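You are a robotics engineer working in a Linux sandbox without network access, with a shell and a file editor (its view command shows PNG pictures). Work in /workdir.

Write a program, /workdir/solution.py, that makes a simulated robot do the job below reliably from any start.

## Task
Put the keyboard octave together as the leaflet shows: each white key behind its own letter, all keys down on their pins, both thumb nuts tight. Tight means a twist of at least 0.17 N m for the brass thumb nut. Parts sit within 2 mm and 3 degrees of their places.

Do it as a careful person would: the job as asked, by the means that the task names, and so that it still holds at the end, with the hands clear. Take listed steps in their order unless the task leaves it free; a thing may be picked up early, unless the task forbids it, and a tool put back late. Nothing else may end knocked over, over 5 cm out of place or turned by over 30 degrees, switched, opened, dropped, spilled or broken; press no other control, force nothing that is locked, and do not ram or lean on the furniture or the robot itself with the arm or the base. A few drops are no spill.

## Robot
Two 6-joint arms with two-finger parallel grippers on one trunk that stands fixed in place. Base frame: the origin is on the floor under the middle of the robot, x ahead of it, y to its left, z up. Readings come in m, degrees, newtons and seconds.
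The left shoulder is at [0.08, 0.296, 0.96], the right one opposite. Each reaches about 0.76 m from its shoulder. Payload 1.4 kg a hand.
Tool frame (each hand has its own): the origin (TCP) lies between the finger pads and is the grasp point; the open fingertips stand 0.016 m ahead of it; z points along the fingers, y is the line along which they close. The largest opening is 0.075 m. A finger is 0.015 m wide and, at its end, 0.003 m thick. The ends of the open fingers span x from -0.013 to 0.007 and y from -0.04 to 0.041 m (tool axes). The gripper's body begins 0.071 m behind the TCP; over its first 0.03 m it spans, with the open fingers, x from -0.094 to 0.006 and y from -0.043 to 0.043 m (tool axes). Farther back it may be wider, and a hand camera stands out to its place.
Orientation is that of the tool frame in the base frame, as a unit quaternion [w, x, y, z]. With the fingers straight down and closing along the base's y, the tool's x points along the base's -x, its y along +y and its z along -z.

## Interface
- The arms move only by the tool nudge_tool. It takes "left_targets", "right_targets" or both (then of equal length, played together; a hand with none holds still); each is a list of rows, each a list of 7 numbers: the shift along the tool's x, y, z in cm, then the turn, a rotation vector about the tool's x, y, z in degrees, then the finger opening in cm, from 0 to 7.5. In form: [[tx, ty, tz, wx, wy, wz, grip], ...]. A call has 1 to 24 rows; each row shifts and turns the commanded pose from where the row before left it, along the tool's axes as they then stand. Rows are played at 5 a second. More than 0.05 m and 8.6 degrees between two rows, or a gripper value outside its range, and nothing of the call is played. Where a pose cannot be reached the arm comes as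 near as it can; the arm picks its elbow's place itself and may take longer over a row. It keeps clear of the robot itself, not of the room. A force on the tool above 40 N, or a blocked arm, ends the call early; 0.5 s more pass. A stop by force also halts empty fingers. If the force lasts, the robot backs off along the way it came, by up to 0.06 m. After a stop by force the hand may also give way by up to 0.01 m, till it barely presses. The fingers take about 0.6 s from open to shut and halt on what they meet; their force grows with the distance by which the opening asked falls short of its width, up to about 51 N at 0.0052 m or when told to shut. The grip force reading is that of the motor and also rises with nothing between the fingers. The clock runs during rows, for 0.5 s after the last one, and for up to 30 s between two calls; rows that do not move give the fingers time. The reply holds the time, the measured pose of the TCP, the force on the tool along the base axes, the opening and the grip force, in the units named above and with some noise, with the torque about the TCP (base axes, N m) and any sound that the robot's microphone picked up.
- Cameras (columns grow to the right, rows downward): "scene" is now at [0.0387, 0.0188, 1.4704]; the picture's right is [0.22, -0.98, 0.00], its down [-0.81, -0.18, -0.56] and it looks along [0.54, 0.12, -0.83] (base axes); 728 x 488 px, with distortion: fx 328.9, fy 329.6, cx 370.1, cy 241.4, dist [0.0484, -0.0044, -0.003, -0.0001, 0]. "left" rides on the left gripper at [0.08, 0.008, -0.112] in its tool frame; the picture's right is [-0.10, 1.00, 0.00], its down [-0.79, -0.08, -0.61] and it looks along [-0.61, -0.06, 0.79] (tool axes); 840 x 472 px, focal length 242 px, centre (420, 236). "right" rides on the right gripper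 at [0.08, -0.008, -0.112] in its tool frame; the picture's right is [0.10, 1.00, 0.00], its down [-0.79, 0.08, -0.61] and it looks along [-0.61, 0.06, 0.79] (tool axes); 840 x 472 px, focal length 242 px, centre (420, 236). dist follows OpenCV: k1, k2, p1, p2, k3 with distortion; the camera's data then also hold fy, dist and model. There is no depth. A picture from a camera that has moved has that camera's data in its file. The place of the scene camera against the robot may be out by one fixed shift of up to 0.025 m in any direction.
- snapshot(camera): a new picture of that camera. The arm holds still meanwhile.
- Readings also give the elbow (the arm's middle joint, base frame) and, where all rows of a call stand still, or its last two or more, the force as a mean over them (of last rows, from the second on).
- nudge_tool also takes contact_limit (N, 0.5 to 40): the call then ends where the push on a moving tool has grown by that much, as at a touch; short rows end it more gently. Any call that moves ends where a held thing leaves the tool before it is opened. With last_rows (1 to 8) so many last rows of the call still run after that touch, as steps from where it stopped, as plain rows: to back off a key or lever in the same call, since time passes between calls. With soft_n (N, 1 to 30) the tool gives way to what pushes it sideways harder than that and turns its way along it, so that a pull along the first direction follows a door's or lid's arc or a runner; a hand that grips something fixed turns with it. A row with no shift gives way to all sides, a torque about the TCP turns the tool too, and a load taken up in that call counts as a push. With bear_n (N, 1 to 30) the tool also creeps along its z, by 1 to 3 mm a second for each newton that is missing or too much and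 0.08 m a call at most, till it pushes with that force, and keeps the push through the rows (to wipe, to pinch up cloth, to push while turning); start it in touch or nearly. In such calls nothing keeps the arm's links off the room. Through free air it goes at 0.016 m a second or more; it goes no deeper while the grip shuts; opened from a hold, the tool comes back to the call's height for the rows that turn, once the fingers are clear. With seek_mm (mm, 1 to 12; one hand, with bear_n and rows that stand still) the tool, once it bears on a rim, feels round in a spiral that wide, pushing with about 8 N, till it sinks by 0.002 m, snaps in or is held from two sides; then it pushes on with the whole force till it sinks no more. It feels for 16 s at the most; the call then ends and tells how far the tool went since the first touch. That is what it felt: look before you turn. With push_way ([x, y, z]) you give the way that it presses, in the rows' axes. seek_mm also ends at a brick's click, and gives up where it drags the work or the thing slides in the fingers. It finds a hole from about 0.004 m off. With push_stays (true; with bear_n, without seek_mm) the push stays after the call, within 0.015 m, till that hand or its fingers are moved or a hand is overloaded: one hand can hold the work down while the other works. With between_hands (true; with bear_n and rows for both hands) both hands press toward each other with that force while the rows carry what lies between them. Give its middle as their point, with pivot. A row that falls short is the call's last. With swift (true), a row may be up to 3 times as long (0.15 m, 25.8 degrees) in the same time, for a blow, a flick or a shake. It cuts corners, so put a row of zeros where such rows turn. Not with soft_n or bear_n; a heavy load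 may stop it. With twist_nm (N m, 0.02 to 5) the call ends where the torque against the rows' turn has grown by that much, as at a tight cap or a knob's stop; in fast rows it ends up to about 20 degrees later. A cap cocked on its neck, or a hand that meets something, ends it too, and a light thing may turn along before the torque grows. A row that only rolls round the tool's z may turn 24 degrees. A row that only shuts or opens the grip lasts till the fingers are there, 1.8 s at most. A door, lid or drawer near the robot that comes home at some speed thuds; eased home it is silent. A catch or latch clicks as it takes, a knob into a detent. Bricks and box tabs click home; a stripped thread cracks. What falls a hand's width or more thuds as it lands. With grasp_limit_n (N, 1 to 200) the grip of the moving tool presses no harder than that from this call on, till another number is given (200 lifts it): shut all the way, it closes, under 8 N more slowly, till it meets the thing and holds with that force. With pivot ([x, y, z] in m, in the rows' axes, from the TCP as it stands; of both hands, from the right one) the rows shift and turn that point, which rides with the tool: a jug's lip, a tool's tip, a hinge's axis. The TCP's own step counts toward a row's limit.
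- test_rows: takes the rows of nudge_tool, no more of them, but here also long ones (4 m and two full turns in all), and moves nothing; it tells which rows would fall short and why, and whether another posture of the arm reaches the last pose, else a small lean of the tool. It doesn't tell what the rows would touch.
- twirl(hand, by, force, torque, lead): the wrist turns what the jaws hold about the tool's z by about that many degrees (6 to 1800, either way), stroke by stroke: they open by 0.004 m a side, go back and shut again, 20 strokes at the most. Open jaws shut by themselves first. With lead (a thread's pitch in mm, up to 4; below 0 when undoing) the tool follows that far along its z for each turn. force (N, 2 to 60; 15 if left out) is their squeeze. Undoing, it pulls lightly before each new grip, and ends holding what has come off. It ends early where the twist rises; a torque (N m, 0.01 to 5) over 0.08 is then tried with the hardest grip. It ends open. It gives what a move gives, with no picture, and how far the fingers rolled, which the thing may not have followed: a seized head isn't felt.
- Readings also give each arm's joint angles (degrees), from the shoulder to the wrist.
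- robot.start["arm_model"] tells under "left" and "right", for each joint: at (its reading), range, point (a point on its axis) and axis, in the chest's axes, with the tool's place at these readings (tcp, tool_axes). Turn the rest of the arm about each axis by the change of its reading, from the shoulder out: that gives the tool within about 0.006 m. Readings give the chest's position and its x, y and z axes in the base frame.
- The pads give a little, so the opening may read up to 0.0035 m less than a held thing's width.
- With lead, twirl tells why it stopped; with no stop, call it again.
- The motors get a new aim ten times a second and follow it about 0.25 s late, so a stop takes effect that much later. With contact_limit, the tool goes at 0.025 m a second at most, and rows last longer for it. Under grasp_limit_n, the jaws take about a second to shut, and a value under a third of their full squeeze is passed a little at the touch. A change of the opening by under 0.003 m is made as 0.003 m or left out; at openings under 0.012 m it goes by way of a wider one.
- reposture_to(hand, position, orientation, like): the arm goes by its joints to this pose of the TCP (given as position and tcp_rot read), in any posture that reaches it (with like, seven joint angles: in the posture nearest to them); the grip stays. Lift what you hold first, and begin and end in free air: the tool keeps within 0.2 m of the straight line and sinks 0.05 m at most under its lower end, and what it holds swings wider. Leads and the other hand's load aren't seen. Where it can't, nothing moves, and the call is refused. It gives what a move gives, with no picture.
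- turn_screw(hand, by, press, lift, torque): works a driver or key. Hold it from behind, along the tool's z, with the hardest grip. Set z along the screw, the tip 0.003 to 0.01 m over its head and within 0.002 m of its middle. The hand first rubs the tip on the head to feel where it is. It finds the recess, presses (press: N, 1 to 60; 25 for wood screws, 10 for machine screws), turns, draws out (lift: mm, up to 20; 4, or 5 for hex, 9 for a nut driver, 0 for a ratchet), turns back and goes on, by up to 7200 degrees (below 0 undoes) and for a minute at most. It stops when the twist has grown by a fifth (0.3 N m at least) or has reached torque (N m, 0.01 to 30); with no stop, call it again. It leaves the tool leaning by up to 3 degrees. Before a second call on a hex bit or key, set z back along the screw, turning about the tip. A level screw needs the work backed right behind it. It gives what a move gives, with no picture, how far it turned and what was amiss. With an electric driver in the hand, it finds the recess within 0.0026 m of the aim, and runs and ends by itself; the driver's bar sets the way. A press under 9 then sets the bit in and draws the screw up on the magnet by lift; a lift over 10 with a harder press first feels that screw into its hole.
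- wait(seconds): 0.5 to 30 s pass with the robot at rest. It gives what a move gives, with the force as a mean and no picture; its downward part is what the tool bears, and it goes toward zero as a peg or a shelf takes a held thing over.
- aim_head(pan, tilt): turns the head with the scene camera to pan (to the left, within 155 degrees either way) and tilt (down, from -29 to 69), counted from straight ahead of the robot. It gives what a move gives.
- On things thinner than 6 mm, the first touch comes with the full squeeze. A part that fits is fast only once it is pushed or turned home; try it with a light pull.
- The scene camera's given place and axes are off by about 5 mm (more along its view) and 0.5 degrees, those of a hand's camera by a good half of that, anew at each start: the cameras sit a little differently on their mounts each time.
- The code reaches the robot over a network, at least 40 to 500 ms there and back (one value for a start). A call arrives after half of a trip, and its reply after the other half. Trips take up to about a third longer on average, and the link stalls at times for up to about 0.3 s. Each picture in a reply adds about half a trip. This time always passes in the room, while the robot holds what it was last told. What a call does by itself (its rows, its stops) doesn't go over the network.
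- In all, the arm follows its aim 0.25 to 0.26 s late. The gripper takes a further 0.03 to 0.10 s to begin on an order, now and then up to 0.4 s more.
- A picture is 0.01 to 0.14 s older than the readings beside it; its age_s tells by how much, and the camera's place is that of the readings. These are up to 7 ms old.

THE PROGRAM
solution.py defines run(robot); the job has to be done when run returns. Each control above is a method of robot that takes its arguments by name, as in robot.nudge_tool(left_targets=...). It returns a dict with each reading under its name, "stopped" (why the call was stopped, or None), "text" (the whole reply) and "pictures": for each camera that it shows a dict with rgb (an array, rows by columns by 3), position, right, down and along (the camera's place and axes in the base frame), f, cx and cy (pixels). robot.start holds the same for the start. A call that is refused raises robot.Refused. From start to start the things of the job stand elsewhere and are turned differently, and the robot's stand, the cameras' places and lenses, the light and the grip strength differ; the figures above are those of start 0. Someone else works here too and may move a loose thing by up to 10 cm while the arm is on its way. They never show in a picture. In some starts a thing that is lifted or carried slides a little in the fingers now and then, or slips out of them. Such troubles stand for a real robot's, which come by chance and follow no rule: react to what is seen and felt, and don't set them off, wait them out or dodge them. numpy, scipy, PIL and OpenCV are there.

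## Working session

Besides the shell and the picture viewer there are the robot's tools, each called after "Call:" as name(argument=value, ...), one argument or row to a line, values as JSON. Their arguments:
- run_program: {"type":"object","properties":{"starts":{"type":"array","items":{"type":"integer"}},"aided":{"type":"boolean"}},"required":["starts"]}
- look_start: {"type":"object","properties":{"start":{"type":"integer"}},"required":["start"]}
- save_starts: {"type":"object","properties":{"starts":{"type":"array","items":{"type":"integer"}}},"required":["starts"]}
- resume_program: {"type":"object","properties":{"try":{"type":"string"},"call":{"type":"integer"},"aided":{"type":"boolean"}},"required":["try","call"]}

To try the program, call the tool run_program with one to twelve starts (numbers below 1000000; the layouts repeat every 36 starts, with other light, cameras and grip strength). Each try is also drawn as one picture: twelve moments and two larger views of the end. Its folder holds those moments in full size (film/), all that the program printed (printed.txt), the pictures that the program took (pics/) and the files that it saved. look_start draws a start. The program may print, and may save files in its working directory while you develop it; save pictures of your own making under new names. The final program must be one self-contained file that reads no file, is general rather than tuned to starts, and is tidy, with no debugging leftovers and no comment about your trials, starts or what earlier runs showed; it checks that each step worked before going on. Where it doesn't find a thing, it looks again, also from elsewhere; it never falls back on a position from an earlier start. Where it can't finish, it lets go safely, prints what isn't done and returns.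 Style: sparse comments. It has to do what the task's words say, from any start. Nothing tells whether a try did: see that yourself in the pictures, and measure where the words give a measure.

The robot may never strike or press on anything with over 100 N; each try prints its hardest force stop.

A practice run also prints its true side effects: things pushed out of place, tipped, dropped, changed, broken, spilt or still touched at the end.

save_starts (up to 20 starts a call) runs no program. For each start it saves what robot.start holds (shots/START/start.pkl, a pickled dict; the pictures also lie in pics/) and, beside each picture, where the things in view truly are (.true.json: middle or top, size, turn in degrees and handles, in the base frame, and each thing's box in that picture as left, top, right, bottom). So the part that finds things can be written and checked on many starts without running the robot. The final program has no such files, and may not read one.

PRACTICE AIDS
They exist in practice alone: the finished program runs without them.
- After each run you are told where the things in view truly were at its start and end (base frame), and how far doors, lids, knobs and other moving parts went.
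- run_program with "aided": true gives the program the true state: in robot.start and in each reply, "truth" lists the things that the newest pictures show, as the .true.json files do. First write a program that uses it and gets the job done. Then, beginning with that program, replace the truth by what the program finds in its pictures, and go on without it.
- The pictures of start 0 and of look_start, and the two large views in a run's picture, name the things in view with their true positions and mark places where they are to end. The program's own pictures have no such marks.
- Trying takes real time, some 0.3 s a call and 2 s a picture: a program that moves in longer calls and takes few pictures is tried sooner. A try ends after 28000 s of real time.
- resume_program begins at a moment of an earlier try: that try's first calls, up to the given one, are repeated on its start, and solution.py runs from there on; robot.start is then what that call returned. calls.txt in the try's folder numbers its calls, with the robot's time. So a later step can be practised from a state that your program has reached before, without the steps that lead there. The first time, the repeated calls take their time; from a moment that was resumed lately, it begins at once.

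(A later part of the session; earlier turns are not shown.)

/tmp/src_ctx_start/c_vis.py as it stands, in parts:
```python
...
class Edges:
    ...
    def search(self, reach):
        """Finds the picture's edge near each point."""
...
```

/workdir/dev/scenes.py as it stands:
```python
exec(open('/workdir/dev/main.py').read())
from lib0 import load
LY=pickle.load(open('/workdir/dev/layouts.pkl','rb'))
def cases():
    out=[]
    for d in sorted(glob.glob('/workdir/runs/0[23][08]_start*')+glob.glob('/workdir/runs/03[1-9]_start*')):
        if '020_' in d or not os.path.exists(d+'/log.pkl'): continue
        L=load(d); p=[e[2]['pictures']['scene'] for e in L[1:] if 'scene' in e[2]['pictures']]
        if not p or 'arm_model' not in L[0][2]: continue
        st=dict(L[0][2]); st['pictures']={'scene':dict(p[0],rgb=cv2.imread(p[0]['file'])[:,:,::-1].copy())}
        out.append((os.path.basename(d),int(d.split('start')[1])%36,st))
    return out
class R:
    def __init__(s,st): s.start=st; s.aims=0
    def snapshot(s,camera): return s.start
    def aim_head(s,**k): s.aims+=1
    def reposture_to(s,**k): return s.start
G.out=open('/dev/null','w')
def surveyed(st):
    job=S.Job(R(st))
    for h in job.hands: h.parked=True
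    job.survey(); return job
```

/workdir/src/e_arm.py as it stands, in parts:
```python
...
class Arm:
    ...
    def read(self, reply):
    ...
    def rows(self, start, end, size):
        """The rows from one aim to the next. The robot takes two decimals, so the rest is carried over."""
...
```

```bash
cd /workdir; cat dev/exp32.py; cat dev/t_scene.py; cat dev/sh.py
```

```text
exec(open('/workdir/dev/main.py').read())
START=int(os.getcwd().split('start')[-1]) if 'start' in os.getcwd() else -1
class TL(L2):
    truth={}
    def put(s,name,kw,r):
        L2.put(s,name,kw,r)
        if r.get('truth') and 'scene' in r.get('pictures',{}): TL.truth=r['truth']
def old_work_down(self, place, hole, end=None):
    swings=[]
    for angle,size in [(90, 6), (0, 6), (60, 8), (120, 8), (90, 8)]:
        goal=place@S.inv(self.held.local)
        self.move(goal,*[s@goal for s in swings],pace=2.5,learn=False); self.sight()
        if self.spot(hole,place)[2]>2.8: swing=S.shift(*S.turn(z=angle)[:3,0]*size)
        elif end is not None and self.spot(end,place)[2]>2.8: swing=S.shift(*place[:3,0]*(angle%90-15)/15)@S.about(S.apply(place,hole),S.turn(z=size/3))
        else: return True
        swings=[swing,S.inv(swing),S.EYE]
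    return False
def ledge(robot):
    full=S.seats(); S.seats=lambda: full[12:15]
    job=S.Job(TL(robot)); G.job=job; G.pics=False
    pl=H.pass_ledge; done=set(); rng=np.random.default_rng(START); R0=S.RASTER.copy()
    R1=np.c_[np.interp(range(44),[0,5,36,43],[0,1,-1,0]),np.r_[np.resize([1,1,1,-1,-1,-1],42),0,0]*0.8]
    sg=H.sight; cnt=[0]
    def sight(self,*a,**k): cnt[0]+=1; return sg(self,*a,**k)
    H.sight=sight
    def pass_ledge(self,seat,hole,end=None):
        if job.done not in done:
            done.add(job.done); L=S.SHANK_TOP-(S.inv(self.bench.frame.world)@seat)[2,3]
            for t in range(15):
                a=rng.uniform(0,6.3); off=seat@S.shift(1.1*np.cos(a),1.1*np.sin(a))
                self.move(seat@S.shift(z=L+3)@S.inv(self.held.local),pace=4,learn=False); self.sight()
                self.align(off@S.shift(z=L+3),hole,(0.8,0.8,1.5,1.0,1.0,0.5),rounds=1)
                if max(self.spot(p,seat)[2] for p in (hole,end or hole))>L+11 or np.abs(self.spot(hole,seat)[:2]).max()>3.5: say('TRIAL off'); break
                cnt[0]=0; v=t%3; S.RASTER=R1 if v==2 else R0
                ok=(old_work_down if v==0 else H.work_down)(self,off@S.shift(z=L-6),hole,end)
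                say('TRIAL',self.held.kind,self.name,'variant',v,'ok',ok,'rounds',cnt[0]-1)
            S.RASTER=R0
        return pl(self,seat,hole,end)
    H.pass_ledge=pass_ledge
    job.survey()
    for h in job.hands: h.resume()
    S.seats=lambda: full; job.bench.count(0); job.prepare()
    S.seats=lambda: full[12:15]+full[:12]+full[15:]; job.bench.count(0)
    while job.done<3: job.persist(job.advance)
NAMES={'black':'black','cheek':'cheek','rail':'rail','nut':'nut'}
def turns(robot,plan):
    job=S.Job(TL(robot)); G.job=job; job.prepare(); b=job.bench
    wrapm(H,'touch_down',lambda h,p,push:'%s %s'%(h.held.kind,tw(p)),lambda h,r,p,push:'%s in hand %s q %s F %s'%(tw(S.inv(p)@r),tw(h.grasp.pose@h.held.local),h.q.round(),h.force))
    for k in list(S.LETTERS)+list(NAMES):
        S.RESTS[k+'/0']=S.EYE; S.SHAPES[k+'/0']=S.nut_shape(True) if k=='nut' else S.SHAPES[k]; S.TIPPED.append(k+'/0')
    S.LIKENESS['nut/0']=S.LIKENESS['nut']
    sq=S.Arm.squeeze
    def squeeze(self,o):
        if getattr(G,'shoot',0) and self.held is None and o>0:
            G.shoot=0; job.scene(); self.look(); say('LEANING',near(G.where)); sq(self,o); job.scene(); say('OPENED',near(G.where),self.force)
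        else: sq(self,o)
    S.Arm.squeeze=squeeze
    to=H.turn_over
    def turn_over(self,place): G.shoot=1; G.where=S.apply(place,S.middle_of(self.held.kind)); to(self,place)
    H.turn_over=turn_over
    def near(p):
        ts=[t for t in TL.truth if t['name']==G.name] or TL.truth
        t=min(ts,key=lambda t:np.linalg.norm(np.array(t['centre'][:2])*1000-p[:2])); return {k:v for k,v in t.items() if k not in('box','handles')}
    for name,seq in plan:
        part=min((p for p in b.loose if p.kind==name),key=lambda p:p.middle[0]); G.name=None; job.scene(); G.name=near(part.middle)['name']
        say('PART',G.name,near(part.middle)); b.loose.remove(part); part=S.Part(name+'/0',part.local); b.loose.append(part)
        try:
            for q in seq:
                after=name+('/%d'%q if q else ''); S.righted=lambda kind:after
                for tries in range(4):
                    pl=job.planner(part.kind,b.relief(part),b.ground); t0=time.time(); leg=pl.carry(part.world,S.EYE)
                    say('PLAN',part.kind,'->',after,'%.1fs'%(time.time()-t0))
                    if not leg: raise S.Trouble('no plan')
                    job.carry(part,leg,None); part=b.loose[-1]
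                    if part.kind==after: break
                job.only(None); job.scene(); t=near(part.middle)
                say('RESULT',after,'expected',part.middle.round(),round(S.heading(part.world)),t)
                pickle.dump(dict(n=G.n,kind=after,world=part.world,truth=t),open('states.pkl','ab')); save(job)
                if abs((t.get('tilt') or 0)-[0,90,180,90][q])>25: raise S.Trouble('wrong face')
                if not q: b.loose.remove(part); part=S.Part(name+'/0',part.local); b.loose.append(part)
        except S.Trouble as e:
            say('FAILED',e); say(traceback.format_exc()); G.shoot=0
            for h in job.hands: h.withdraw()
            job.only(None); job.scene()
PLANS={17:[('C',[3,2,1,0]),('black',[1,0,3,0]),('nut',[1,2,1,0])],20:[('nut',[1,2,1,0]),('D',[1,2,3,0]),('cheek',[3,2,1,0])],
       12:[('rail',[3,2,1,0]),('black',[3,0,1,0]),('E',[1,2,1,0])],15:[('G',[3,2,1,0]),('cheek',[1,0]),('nut',[1,0]),('black',[1,0])]}
def main(robot):
    guarded(lambda: turns(robot,PLANS[START]) if START in PLANS else ledge(robot))
exec(open('/workdir/dev/scenes.py').read())
_d=S.Chart.detect
def det(self,kinds,count,odds,known,memory=()):
    out=_d(self,kinds,count+1,odds,known,memory) if len(kinds)==1 and kinds[0] in('cheek','rail','nut') else _d(self,kinds,count,odds,known,memory)
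    if kinds[0] in('cheek','rail','nut'): G.o+=' | %s '%kinds[0]+' '.join('%.2f/%.2f'%(p.merit,p.score) for p in out[:count])+''.join(' next %.2f/%.2f@%d,%d'%(p.merit,p.score,*p.middle[:2]) for p in out[count:])
    return out[:count]
S.Chart.detect=det
C=cases() if sys.argv[1]=='runs' else [('shot%d'%s,s,pickle.load(open('/workdir/shots/%d/start.pkl'%s,'rb'))) for s in map(int,sys.argv[1:])]
for name,s,st in C:
    G.o=''; t0=time.time()
    try: job=surveyed(st)
    except S.Trouble as e: print(name,e); continue
    print(name,G.o[:200],job.bench.missing(),'%.0fs'%(time.time()-t0),flush=True)
import sys,glob,cv2,numpy as np
exec(open('/workdir/dev/dv.py').read())
a=sys.argv[1].split('.'); d=glob.glob('/workdir/runs/%03d_start%s'%(int(a[0]),a[1] if a[1:] else '*'))[0]; sc=float(sys.argv[2]); ims=[]
for a in sys.argv[3:]:
    for f in sorted(glob.glob(d+'/'+a)):
        if f.endswith('json'): continue
        im=cv2.imread(f)
        if '/pics/' in f and 'scene' not in f: im=im[::-1,::-1].copy()
        im=cv2.resize(im,None,fx=sc,fy=sc,interpolation=cv2.INTER_AREA if sc<1 else cv2.INTER_CUBIC); cv2.putText(im,os.path.basename(f)[:-4],(4,14),0,.5,(255,0,255),1); ims.append(im)
sheet(ims)
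```

```bash
cd /workdir; d=runs/031_start12; ls $d | grep -v '^d0\|^d1\|^ck' | head -20; head -c 1500 $d/calls.txt; echo; ls $d/pics | wc -l; ls $d/pics | head; wc -l $d/calls.txt; sed -n 60,120p dev/lib0.py; du -sh runs; df -h /workdir | tail -1
```

```text
calls.txt
film
film.png
log.pkl
pics
printed.txt
solution.py
trace.txt
views.pkl
1 0.9 s reposture_to
2 1.8 s reposture_to
3 7.3 s nudge_tool
4 12.5 s nudge_tool
5 12.7 s snapshot
6 32.6 s nudge_tool
7 35.7 s nudge_tool
8 36.0 s snapshot
9 38.4 s nudge_tool
10 38.6 s snapshot
11 41.9 s nudge_tool
12 42.1 s snapshot
13 45.2 s nudge_tool
14 45.4 s snapshot
15 48.9 s nudge_tool
16 49.1 s snapshot
17 53.1 s nudge_tool
18 53.3 s snapshot
19 65.5 s nudge_tool
20 69.2 s nudge_tool
21 69.4 s snapshot
22 76.7 s nudge_tool
23 76.9 s snapshot
24 79.3 s nudge_tool
25 79.5 s snapshot
26 82.8 s nudge_tool
27 83.0 s snapshot
28 86.1 s nudge_tool
29 86.3 s snapshot
30 89.8 s nudge_tool
31 90.0 s snapshot
32 94.0 s nudge_tool
33 94.3 s snapshot
34 106.4 s nudge_tool
35 110.0 s nudge_tool
36 110.2 s snapshot
37 116.9 s nudge_tool
38 117.2 s snapshot
39 119.3 s nudge_tool
40 119.5 s snapshot
41 122.1 s nudge_tool
42 123.6 s nudge_tool
43 125.8 s nudge_tool
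44 126.0 s snapshot
45 130.4 s nudge_tool
46 130.6 s snapshot
47 133.1 s nudge_tool
48 134.2 s nudge_tool
49 135.5 s nudge_tool
50 136.7 s nudge_tool
51 137.8 s nudge_tool
52 138.9 s nudge_tool
53 139.2 s snapshot
54 140.9 s nudge_tool
55 142.3 s nudge_tool
56 143.4 s nudge_tool
57 144.5 s nudge_tool
58 144.8 s snapshot
59 147.3 s nudge_tool
60 149.3 s nudge_tool
61 151.0 s nudge_tool
62 151.2 s snapshot
63 154.2 s nudge_tool
64 155.9 s nudge_tool
65 156.2 s snapshot
66 158.0 s nudge_tool
67 159.5 s nudge_tool
68 161.9 s nudge_tool
69 163.4 s nudge_tool
70 163.6 s snapshot
71 168.6 s nudge_tool
72 168.8 s snapshot
73 170.
470
000_left.json
000_left.png
000_right.json
000_right.png
000_scene.json
000_scene.png
007_scene.json
007_scene.png
011_left.json
011_left.png
1049 runs/031_start12/calls.txt
            t=time.time()
            r=s.r.nudge_tool(**{s.h+'_targets':rows[i:i+24]},**kw); s.read(r); s.dt=time.time()-t
            if r['stopped']: print('STOP',r['stopped']); break
        return r
    def rep(s,tag=''):
        print(tag,s.h,'t',s.last['t'],'cmd',s.cp.round(4),'err mm',((s.p-s.cp)*1000).round(1),'deg',np.degrees(logR(s.R@s.cR.T)).round(2),'F',s.f,'q',s.q,'open',s.open,'pics',list(s.last.get('pictures',{})),'dt %.1f'%s.dt)
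class Log:
    def __init__(s,robot):
        s.robot=robot; s.start=robot.start; s.Refused=robot.Refused; s.f=open('log.pkl','wb'); s.tag=''; s.put('start',{},robot.start)
    def put(s,name,kw,r):
        d={k:v for k,v in r.items() if k!='pictures'}
        d['pictures']={c:{k:v for k,v in p.items() if k!='rgb'} for c,p in r.get('pictures',{}).items()}
        pickle.dump((name,kw,d,s.tag),s.f); s.f.flush()
    def __getattr__(s,name):
        fn=getattr(s.robot,name)
        def call(**kw):
            r=fn(**kw); s.put(name,kw,r); return r
        return call
def load(run):
    import glob,cv2
    d=glob.glob('/workdir/runs/%03d_*'%run)[0] if isinstance(run,int) else run
    f=open(d+'/log.pkl','rb'); out=[]
    while True:
        try: out.append(pickle.load(f))
        except Exception: break
    files={c:sorted(glob.glob(d+'/pics/*_%s.png'%c),key=lambda x:int(os.path.basename(x).split('_')[0])) for c in('left','right','scene')}
    for e in out:
        for c,p in e[2]['pictures'].items():
            p['file']=files[c].pop(0) if files[c] else None
    return out
6.8G	runs
/dev/vda        252G  8.5G   73G  11% /
```

```bash
cd /workdir; grep -h "TRIAL" runs/032_start19/trace.txt | head -50 | cut -c1-90; grep -n "TRIAL" runs/032_start19/trace.txt | head -3; awk 'NR>=1' runs/032_start19/trace.txt | grep -n "work_down" | head -5
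```

```text
 201  388    TRIAL cheek right variant 0 ok True rounds 0
 220  428    TRIAL cheek right variant 1 ok False rounds 4
 243  487    TRIAL cheek right variant 2 ok False rounds 4
 255  514    TRIAL cheek right variant 0 ok False rounds 4
 273  551    TRIAL cheek right variant 1 ok False rounds 4
 293  606    TRIAL cheek right variant 2 ok False rounds 4
 308  635    TRIAL cheek right variant 0 ok False rounds 4
 324  670    TRIAL cheek right variant 1 ok False rounds 4
 344  729    TRIAL cheek right variant 2 ok False rounds 4
 359  762    TRIAL cheek right variant 0 ok False rounds 4
 378  805    TRIAL cheek right variant 1 ok False rounds 4
 401  864    TRIAL cheek right variant 2 ok False rounds 4
 416  893    TRIAL cheek right variant 0 ok False rounds 4
 435  933    TRIAL cheek right variant 1 ok False rounds 4
 458  990    TRIAL cheek right variant 2 ok False rounds 4
 602 1250    TRIAL cheek right variant 0 ok False rounds 4
 608 1255    TRIAL cheek right variant 1 ok True rounds 0
 614 1261    TRIAL cheek right variant 2 ok True rounds 0
 621 1268    TRIAL cheek right variant 0 ok True rounds 0
 640 1304    TRIAL cheek right variant 1 ok False rounds 4
 659 1347    TRIAL cheek right variant 2 ok True rounds 3
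 665 1353    TRIAL cheek right variant 0 ok True rounds 0
 672 1360    TRIAL cheek right variant 1 ok True rounds 0
 679 1368    TRIAL cheek right variant 2 ok True rounds 0
 689 1384    TRIAL cheek right variant 0 ok True rounds 2
 696 1390    TRIAL cheek right variant 1 ok True rounds 0
 703 1398    TRIAL cheek right variant 2 ok True rounds 0
 710 1405    TRIAL cheek right variant 0 ok True rounds 0
 717 1413    TRIAL cheek right variant 1 ok True rounds 0
 724 1420    TRIAL cheek right variant 2 ok True rounds 0
 785 1517    TRIAL rail right variant 0 ok True rounds 4
 797 1540    TRIAL rail right variant 1 ok True rounds 2
 805 1558    TRIAL rail right variant 2 ok True rounds 1
 819 1587    TRIAL rail right variant 0 ok True rounds 4
 826 1596    TRIAL rail right variant 1 ok True rounds 0
 838 1627    TRIAL rail right variant 2 ok True rounds 2
 852 1656    TRIAL rail right variant 0 ok True rounds 4
 865 1681    TRIAL rail right variant 1 ok True rounds 2
 888 1740    TRIAL rail right variant 2 ok False rounds 4
 902 1768    TRIAL rail right variant 0 ok False rounds 4
 908 1776    TRIAL off
48: 201  388    TRIAL cheek right variant 0 ok True rounds 0
58: 220  428    TRIAL cheek right variant 1 ok False rounds 4
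68: 243  487    TRIAL cheek right variant 2 ok False rounds 4
27: 132  299    work_down 42.3
33: 146  331    work_down= False
41: 192  378    work_down 42.3
43: 194  380    work_down= True
51: 206  394    work_down 28.3
```

```bash
cd /workdir; sed -n 20,75p runs/032_start19/trace.txt | cut -c1-170; echo ...; sed -n 175,260p runs/032_start19/trace.txt | cut -c1-150
```

```text
  94  256   thread cheek
  96  261    sight= [-2.2   1.05 63.84  0.15 -0.14  0.02] fr 0.75 held 0.93 [-1.46  0.26  0.15]
 108  274    sight= [ 0.03  1.75 49.41 -0.17 -0.23  0.18] fr 0.76 held 0.98 [-1.6   0.33  0.2 ]
 112  278    sight= [ 1.71  0.49 50.34 -1.05 -0.49 -0.41] fr 0.82 held 0.97 [-1.73  0.37  0.26]
 121  286    sight= [-0.06  0.13 51.39 -0.58 -0.2   0.23] fr 0.79 held 0.97 [-1.86  0.44  0.32]
 129  294    sight= [ 1.05  0.92 50.56 -0.34 -0.47  0.05] fr 0.79 held 0.99 [-1.86  0.46  0.33]
 132  299    dip= False [ 0.95  1.17 45.84 -0.58 -0.3   0.08]
 132  299    work_down 42.3
 134  301     sight= [ 2.86  2.26 46.22  0.5  -0.76  0.04] fr 0.80 held 0.97 [-1.75  0.5   0.13]
 137  308     sight= [ 3.42  3.52 51.01  0.85 -0.84  0.02] fr 0.77 held 0.97 [-1.58  0.47  0.  ]
 140  316     sight= [ 6.32  1.45 46.8   0.61 -0.99  0.24] fr 0.81 held 0.98 [-1.64  0.64 -0.1 ]
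 143  324     sight= [ 4.02  2.36 48.68  0.35 -1.11 -0.2 ] fr 0.79 held 0.99 [-1.6   0.77 -0.27]
 146  331     sight= [ 4.34  6.64 46.47  1.11 -0.9   0.22] fr 0.79 held 0.94 [-1.55  0.86 -0.44]
 146  331    work_down= False
 148  333    sight= [ 1.46  3.59 51.14  0.37 -0.3   0.2 ] fr 0.78 held 0.98 [-1.57  0.86 -0.44]
 156  342    sight= [ 0.73  2.92 49.68 -0.73  0.46 -0.21] fr 0.82 held 0.97 [-1.63  1.04 -0.65]
 167  353    sight= [ 0.88 -0.27 50.12 -1.5   0.16 -0.34] fr 0.83 held 0.97 [-1.47  0.97 -0.72]
 178  363    sight= [ 1.13 -0.52 50.16 -1.57  0.07 -0.43] fr 0.82 held 0.98 [-1.41  0.94 -0.76]
 189  374    sight= [ 0.33  1.24 50.66 -0.91 -0.09 -0.03] fr 0.82 held 0.97 [-1.61  1.04 -0.66]
 191  375    sight= [ 0.82  0.9  50.8  -0.95 -0.28 -0.1 ] fr 0.82 held 0.97 [-1.4   0.95 -0.78]
 192  378    dip= True [-0.47  0.16 45.05 -1.3   0.19 -0.07]
 192  378    work_down 42.3
 194  380     sight= [ 0.45  0.92 41.16  0.12  0.05 -0.05] fr 0.78 held 0.99 [-1.39  0.96 -0.78]
 194  380    work_down= True
 194  380   seat 
 196  382    sight= [ 0.71  1.02 40.85  0.1  -0.04 -0.05] fr 0.81 held 0.99 [-1.42  0.94 -0.76]
 199  386    sight= [ 0.21  0.83 38.09 -0.02  0.2  -0.1 ] fr 0.81 held 0.98 [-1.49  1.   -0.73]
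 201  388    sight= [ 0.59  0.6  30.85  0.17 -0.18 -0.13] fr 0.81 held 0.99 [-1.52  0.99 -0.71]
 201  388    TRIAL cheek right variant 0 ok True rounds 0
 203  391    sight= [-0.29 -0.03 33.56 -0.09  0.17 -0.15] fr 0.81 held 0.96 [-1.55  1.02 -0.71]
 206  394    sight= [-0.1  -2.11 35.02  0.05 -0.05  0.26] fr 0.78 held 0.99 [-1.53  1.02 -0.72]
 206  394    work_down 28.3
 208  397     sight= [ 0.11 -1.38 34.18  0.01  0.03  0.21] fr 0.80 held 0.98 [-1.41  0.98 -0.8 ]
 211  405     sight= [ 0.22 -0.55 34.2  -0.12 -0.13  0.29] fr 0.77 held 0.98 [-1.28  1.02 -1.  ]
 214  413     sight= [ 0.08 -0.38 34.22  0.16  0.11  0.41] fr 0.78 held 0.97 [-1.3   1.04 -1.02]
 217  421     sight= [-0.17 -0.46 34.55 -0.23 -0.28  0.23] fr 0.79 held 0.99 [-1.32  1.07 -1.01]
 220  428     sight= [ 0.11 -0.44 34.2   0.14  0.11  0.38] fr 0.79 held 0.98 [-1.33  1.09 -1.03]
 220  428    work_down= False
 220  428    TRIAL cheek right variant 1 ok False rounds 4
 222  430    sight= [ 0.23 -0.91 36.36  0.14  0.08 -0.11] fr 0.79 held 0.99 [-1.22  1.04 -1.09]
 225  433    sight= [-0.06 -0.39 40.61  0.2   0.31 -0.01] fr 0.78 held 0.99 [-1.34  1.08 -1.02]
 225  433    work_down 28.3
 227  436     sight= [ 0.02 -0.49 34.28 -0.19 -0.05 -0.02] fr 0.79 held 0.98 [-1.29  1.07 -1.07]
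 231  449     sight= [ 0.05 -0.45 34.22 -0.13  0.11  0.17] fr 0.78 held 0.98 [-1.29  1.11 -1.11]
 235  462     sight= [-0.03 -0.54 34.31 -0.27  0.07  0.19] fr 0.78 held 0.99 [-1.38  1.16 -1.12]
 239  474     sight= [ 0.21 -0.51 34.15 -0.37 -0.02  0.12] fr 0.77 held 0.99 [-1.26  1.21 -1.26]
 243  487     sight= [ 0.07 -0.45 34.19 -0.28 -0.1   0.44] fr 0.80 held 0.96 [-1.23  1.22 -1.35]
 243  487    work_down= False
 243  487    TRIAL cheek right variant 2 ok False rounds 4
 245  490    sight= [ 0.1  -0.39 35.85 -0.1   0.   -0.14] fr 0.78 held 0.97 [-1.26  1.21 -1.33]
 247  492    sight= [-0.1  -0.32 34.41 -0.03 -0.15 -0.06] fr 0.80 held 0.99 [-1.22  1.3  -1.44]
 249  497    sight= [ 0.25 -0.52 34.1   0.22  0.18  0.17] fr 0.76 held 0.99 [-1.24  1.32 -1.45]
 251  502    sight= [ 0.2  -0.42 34.24 -0.27 -0.37 -0.18] fr 0.77 held 0.99 [-1.12  1.28 -1.52]
 253  508    sight= [ 0.59  0.87 33.62  0.17  0.35  0.01] fr 0.81 held 0.99 [-1.1   1.27 -1.55]
 255  514    sight= [ 0.37 -0.41 34.04  0.59  0.12  0.34] fr 0.78 held 0.98 [-1.1   1.31 -1.54]
 255  514    TRIAL cheek right variant 0 ok False rounds 4
...
 458  990    work_down= False
 458  990    TRIAL cheek right variant 2 ok False rounds 4
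 458  990    work_down 28.3
 460  994     sight= [ 0.62  0.79 33.55  0.1  -0.39  0.19] fr 0.79 held 0.96 [-0.75  2.6  -3.75]
 463 1001     sight= [ 0.58  0.89 33.5   0.26 -0.32  0.1 ] fr 0.82 held 0.96 [-0.75  2.62 -3.8 ]
 466 1009     sight= [ 0.61  0.75 33.5   0.01 -0.16  0.32] fr 0.80 held 0.94 [-0.73  2.62 -3.83]
 469 1016     sight= [ 0.8   0.76 33.39  0.26 -0.6   0.2 ] fr 0.79 held 0.95 [-0.71  2.61 -3.84]
 472 1023     sight= [ 0.65  0.84 33.41  0.34 -0.36  0.41] fr 0.82 held 0.94 [-0.78  2.62 -3.8 ]
 472 1023    work_down= False
 474 1026    sight= [ 0.64  0.89 39.76  0.32 -0.16  0.11] fr 0.82 held 0.94 [-0.74  2.62 -3.83]
 479 1031    sight= [-1.31  0.56 35.14  0.28  0.76  0.23] fr 0.78 held 0.95 [-0.76  2.65 -3.83]
 484 1036    sight= [ 0.31  0.93 34.78  0.24  0.38 -0.01] fr 0.83 held 0.95 [-0.7   2.6  -3.86]
 484 1036    work_down 28.3
 486 1038     sight= [ 0.4   0.89 33.69  0.45 -0.34 -0.02] fr 0.83 held 0.94 [-0.86  2.74 -3.84]
 489 1046     sight= [ 0.72  0.85 33.49  0.13 -0.85  0.18] fr 0.79 held 0.96 [-0.68  2.66 -3.96]
 492 1054     sight= [ 0.67  0.77 33.47  0.59 -0.3   0.38] fr 0.77 held 0.98 [-0.72  2.68 -3.94]
 495 1062     sight= [ 0.6   0.89 33.52  0.34 -0.8   0.09] fr 0.82 held 0.95 [-0.76  2.75 -3.94]
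 498 1069     sight= [ 0.58  0.95 33.56  0.63 -0.4   0.42] fr 0.84 held 0.97 [-0.71  2.71 -3.97]
 498 1069    work_down= False
 500 1071    sight= [ 0.66  0.61 37.93  0.47 -0.27 -0.03] fr 0.81 held 0.96 [-0.73  2.71 -3.96]
 505 1076    sight= [ 0.41  0.48 37.31  0.49 -0.22  0.08] fr 0.80 held 0.97 [-0.78  2.75 -3.93]
 505 1076    work_down 28.3
 507 1078     sight= [ 0.46  0.77 33.63  0.45 -0.43  0.1 ] fr 0.82 held 0.96 [-0.78  2.76 -3.95]
 510 1086     sight= [-0.33 -0.32 34.58  0.58 -0.68  0.56] fr 0.82 held 0.97 [-0.71  2.73 -4.02]
 513 1094     sight= [-0.02 -0.51 34.29 -0.17 -0.21  0.21] fr 0.77 held 0.97 [-0.66  2.72 -4.07]
 516 1102     sight= [ 0.17  0.64 34.15 -0.06  0.19 -0.04] fr 0.78 held 0.95 [-0.71  2.74 -4.06]
 519 1109     sight= [-0.14  0.28 34.56  0.29 -0.08  0.29] fr 0.79 held 0.95 [-0.72  2.76 -4.05]
 519 1109    work_down= False
 521 1112    sight= [-0.12 -0.35 36.2   0.46 -0.21  0.13] fr 0.78 held 0.96 [-0.68  2.76 -4.07]
 521 1112    work_down 28.3
 523 1115     sight= [ 0.24  1.06 33.93 -0.05 -0.02 -0.13] fr 0.83 held 0.97 [-0.66  2.76 -4.18]
 526 1122     sight= [ 0.27 -0.48 34.02  0.5  -0.72  0.44] fr 0.78 held 0.97 [-0.62  2.76 -4.23]
 529 1130     sight= [ 0.5   0.81 33.55 -0.48 -0.22  0.08] fr 0.82 held 0.97 [-0.62  2.78 -4.24]
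 532 1137     sight= [ 0.73  0.89 33.47  0.19 -0.13  0.23] fr 0.81 held 0.97 [-0.5   2.74 -4.32]
 535 1145     sight= [ 0.66  0.89 33.53 -0.04 -0.49  0.23] fr 0.83 held 0.97 [-0.5   2.75 -4.34]
 535 1145    work_down= False
 537 1147    sight= [-0.22  0.94 37.45  0.03 -0.22  0.24] fr 0.80 held 0.96 [-0.41  2.72 -4.4 ]
 539 1148    sight= [ 0.19  0.6  37.22 -0.1  -0.3  -0.04] fr 0.81 held 0.98 [-0.44  2.69 -4.39]
 539 1148    work_down 28.3
 541 1152     sight= [-0.33  0.7  28.05  0.36 -0.25  0.08] fr 0.80 held 0.97 [-0.54  2.77 -4.34]
 541 1152    work_down= True
 543 1154    sight= [ 0.16  0.57 22.13  0.22 -0.04 -0.21] fr 0.81 held 0.91 [-0.58  2.79 -4.32]
 543 1154    work_down 12.5
 545 1157     sight= [-0.06 -0.54  7.72 -0.12 -0.22 -0.23] fr 0.82 held 0.94 [-0.29  2.8  -4.55]
 545 1157    work_down= True
 546 1159    lower= True [ 0.2  -0.63  7.49  0.08 -0.18 -0.54]
 547 1159    sight= [ 0.16 -0.38  7.82 -0.02 -0.32 -0.46] fr 0.82 held 0.90 [-0.27  2.85 -4.6 ]
 550 1164  carry= None real 1696
 552 1165   sight=  fr 0.83
 552 1165  inspect= [-0.05  0.25  0.05 -0.09  0.22 -0.22] 0.91
 552 1165  checkpoint 552 16
 552 1165  carry cheek(583,-355,9)0.58 right cost 0.6 tilt 28 at [-33.   0.  13.] -> None
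 554 1170    locate= 0.93/126 fix [-1.36 -0.04 -2.63] yaw 9.6
 556 1172    locate= 0.90/146 fix [-0.82 -0.39 -2.53] yaw 9.7
 566 1184   pick= open 25.8 score 0.96 in hand [-0.1  -0.02  0.29 -0.04 -0.66  0.04]
 566 1184   thread cheek
 568 1189    sight= [-0.17 -1.47 59.52 -0.06 -0.02 -0.24] fr 0.88 held 0.99 [-0.49  0.45 -0.49]
 573 1194    sight= [ 1.06  0.68 50.91  0.67  0.08  0.21] fr 0.89 held 0.99 [-0.57  0.46 -0.44]
 576 1200    dip= False [-0.11  1.01 46.35  0.6   0.54  0.25]
 576 1200    work_down 42.3
 578 1201     sight= [ 2.36  1.02 47.13 -0.13 -0.82 -0.01] fr 0.87 held 0.96 [-0.3   0.56 -0.87]
 581 1208     sight= [ 3.22  4.17 47.16  0.85 -1.02  0.17] fr 0.89 held 0.95 [ 0.09  0.4  -1.1 ]
 584 1216     sight= [ 5.25  0.73 47.32  0.22 -0.84  0.34] fr 0.87 held 0.96 [-0.19  0.56 -0.97]
 587 1223     sight= [-1.98  0.44 38.76  0.23 -0.05  0.24] fr 0.89 held 0.91 [ 0.09  0.71 -1.29]
 587 1223    work_down= True
 587 1223   seat 
 589 1225    sight= [-1.86 -0.01 35.47 -0.01  0.33  0.21] fr 0.89 held 0.93 [-0.11  0.76 -1.18]
 592 1227    sight= [-1.01  0.12 35.92  0.    0.1  -0.02] fr 0.87 held 0.94 [-0.1   0.71 -1.18]
 594 1230    sight= [-0.48  0.12 35.    0.07 -0.17 -0.03] fr 0.86 held 1.00 [ 0.01  0.76 -1.34]
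 596 1235    sight= [-0.14  1.38 35.01  0.34 -0.45  0.22] fr 0.88 held 0.96 [ 0.38  0.65 -1.58]
 598 1239    sight= [ 0.02  1.39 34.85  0.3  -0.51  0.22] fr 0.90 held 0.97 [ 0.47  0.64 -1.65]
 600 1244    sight= [-0.01  1.34 34.92  0.68 -0.32  0.28] fr 0.88 held 0.96 [ 0.43  0.78 -1.71]
 602 1250    sight= [-0.26  1.42 35.04  0.36 -0.05  0.04] fr 0.87 held 0.98 [ 0.32  0.87 -1.7 ]
 602 1250    TRIAL cheek right variant 0 ok False rounds 4
 604 1252    sight= [-1.47  0.01 35.25 -0.01  0.58  0.06] fr 0.88 held 0.95 [-0.11  0.84 -1.39]
 606 1253    sight= [-1.21  0.44 35.74  0.12  0.39  0.06] fr 0.90 held 0.98 [ 0.11  0.94 -1.57]
 606 1253    work_down 28.3
 608 1255     sight= [-1.64  0.6  27.68  0.03 -0.05 -0.01] fr 0.88 held 0.96 [ 0.23  0.84 -1.62]
 608 1255    work_down= True
 608 1255    TRIAL cheek right variant 1 ok True rounds 0
 610 1258    sight= [-1.7   0.06 34.83 -0.04  0.62  0.03] fr 0.90 held 0.97 [ 0.21  0.74 -1.58]
 612 1259    sight= [-0.82  0.45 37.63  0.09  0.43  0.1 ] fr 0.88 held 0.94 [-0.02  0.82 -1.46]
 612 1259    work_down 28.3
 614 1261     sight= [-0.77  0.13 27.52  0.06 -0.53  0.02] fr 0.91 held 0.93 [ 0.57  0.93 -2.14]
 614 1261    work_down= True
 614 1261    TRIAL cheek right variant 2 ok True rounds 0
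```

```bash
cd /workdir; cat > dev/wd2.py <<'E'
import sys,glob,re,numpy as np
np.set_printoptions(suppress=True,linewidth=200,precision=1)
for d in sorted(glob.glob('/workdir/runs/03[012]_start*')):
    try: L=open(d+'/trace.txt').read().splitlines()
    except: continue
    kind=None; rows=[]; hand=None; tgt=None
    def flush():
        if kind=='cheek' and rows:
            a=np.array(rows)
            hang=a[(a[:,2]>32.8)&(a[:,2]<35.6)&(a[:,3]==1)]; thru=a[(a[:,2]<31.5)&(a[:,2]>14)]
            top=a[(a[:,2]>45)&(a[:,3]==2)]
            print(d[-11:],hand,'thru',thru[:,:2].mean(0) if len(thru) else None,'hang',len(hang),hang[:,:2].mean(0) if len(hang) else '', 'top',len(top),top[:,:2].mean(0) if len(top) else '')
    for l in L:
        m=re.search(r'carry (\w+)\(.*\)[\d.]+ (left|right)',l)
        if m: flush(); rows=[]; kind,hand=m[1],m[2]
        m=re.search(r'work_down ([\d.]+)',l)
        if m: tgt=float(m[1])
        if 'work_down=' in l: tgt=None
        m=re.search(r'sight= \[([^\]]*)\]',l)
        if m: rows.append(list(map(float,m[1].split()))[:3]+[0 if tgt is None else 1 if 25<tgt<31 else 2 if tgt>40 else 3])
    flush()
E
python dev/wd2.py
```

```text
/030_start1 left thru None hang 30 [-0.2 -0.4] top 0 
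/030_start1 left thru [-1.5  0.6] hang 0  top 0 
/030_start1 right thru [0.9 0.9] hang 0  top 0 
/030_start1 right thru [0.  0.6] hang 0  top 0 
030_start10 right thru [-0.9 -0.6] hang 0  top 0 
030_start10 right thru [-0.6 -0.6] hang 2 [0.7 0.1] top 0 
/030_start2 right thru [-1.3 -0.7] hang 1 [-0.9  0.4] top 0 
/030_start2 right thru [-0.6 -0.4] hang 0  top 0 
/030_start4 left thru [-1.2  0.2] hang 0  top 0 
/030_start4 right thru [-0.9  0.9] hang 3 [0.2 1.3] top 0 
/030_start6 right thru [-1.2 -0.2] hang 3 [-0.6 -0.3] top 10 [2. 2.]
/030_start8 left thru [-0.4 -0.1] hang 0  top 0 
/030_start8 right thru None hang 29 [0.  0.9] top 0 
/030_start8 right thru [ 0.6 -0.3] hang 0  top 0 
/030_start9 right thru [-0.2  0.3] hang 2 [0.2 0.9] top 0 
/030_start9 right thru [ 0.4 -0.3] hang 0  top 0 
031_start12 right thru [-0.5  0.2] hang 0  top 5 [2.6 3.9]
031_start12 right thru [0.1 0.3] hang 5 [0.4 0.5] top 0 
031_start13 right thru [-0.9 -0.2] hang 0  top 0 
031_start13 right thru [-0.6 -0.5] hang 0  top 0 
031_start14 right thru [-0.9  0.5] hang 0  top 0 
031_start14 right thru [-1.3 -0.6] hang 0  top 0 
031_start15 left thru [-0.2  0.4] hang 0  top 0 
031_start15 right thru [-1.3 -0.5] hang 7 [0.2 0.7] top 0 
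031_start16 left thru [-0.4  0.5] hang 0  top 1 [-0.2  0.6]
031_start16 right thru [-0.8 -0.7] hang 0  top 0 
031_start17 right thru [-1.4  0.3] hang 0  top 0 
031_start17 right thru [-0.4  0.5] hang 1 [-0.7 -0.3] top 0 
031_start18 left thru [ 0.5 -0.4] hang 0  top 0 
031_start18 right thru [-1.4 -0.6] hang 0  top 0 
031_start19 right thru [-0.9 -0.5] hang 20 [-0.9  0.3] top 3 [0.7 0.7]
031_start19 right thru [-1.  -0.2] hang 0  top 1 [-0.1 -0.4]
031_start20 left thru [-0.7  0.4] hang 0  top 0 
031_start20 right thru [-0.8 -0.2] hang 0  top 0 
031_start21 left thru [-1.  -0.3] hang 5 [-0.3 -0.6] top 0 
031_start21 right thru [-0.4 -0.5] hang 0  top 0 
032_start14 right thru [-0.6 -0.7] hang 12 [ 0.1 -0.3] top 0 
032_start14 right thru [-0.5  0.4] hang 2 [ 0.6 -0.1] top 0 
032_start18 left thru [-0.6 -0.3] hang 36 [ 0.6 -0.6] top 0 
032_start18 right thru [-1.4  0.4] hang 18 [-0.8  0.6] top 1 [1.6 1.8]
032_start19 right thru [0.1 0.6] hang 70 [0.3 0.1] top 5 [4.2 3.2]
032_start19 right thru [-1.   0.3] hang 8 [-0.2  0.7] top 3 [3.6 2. ]
```

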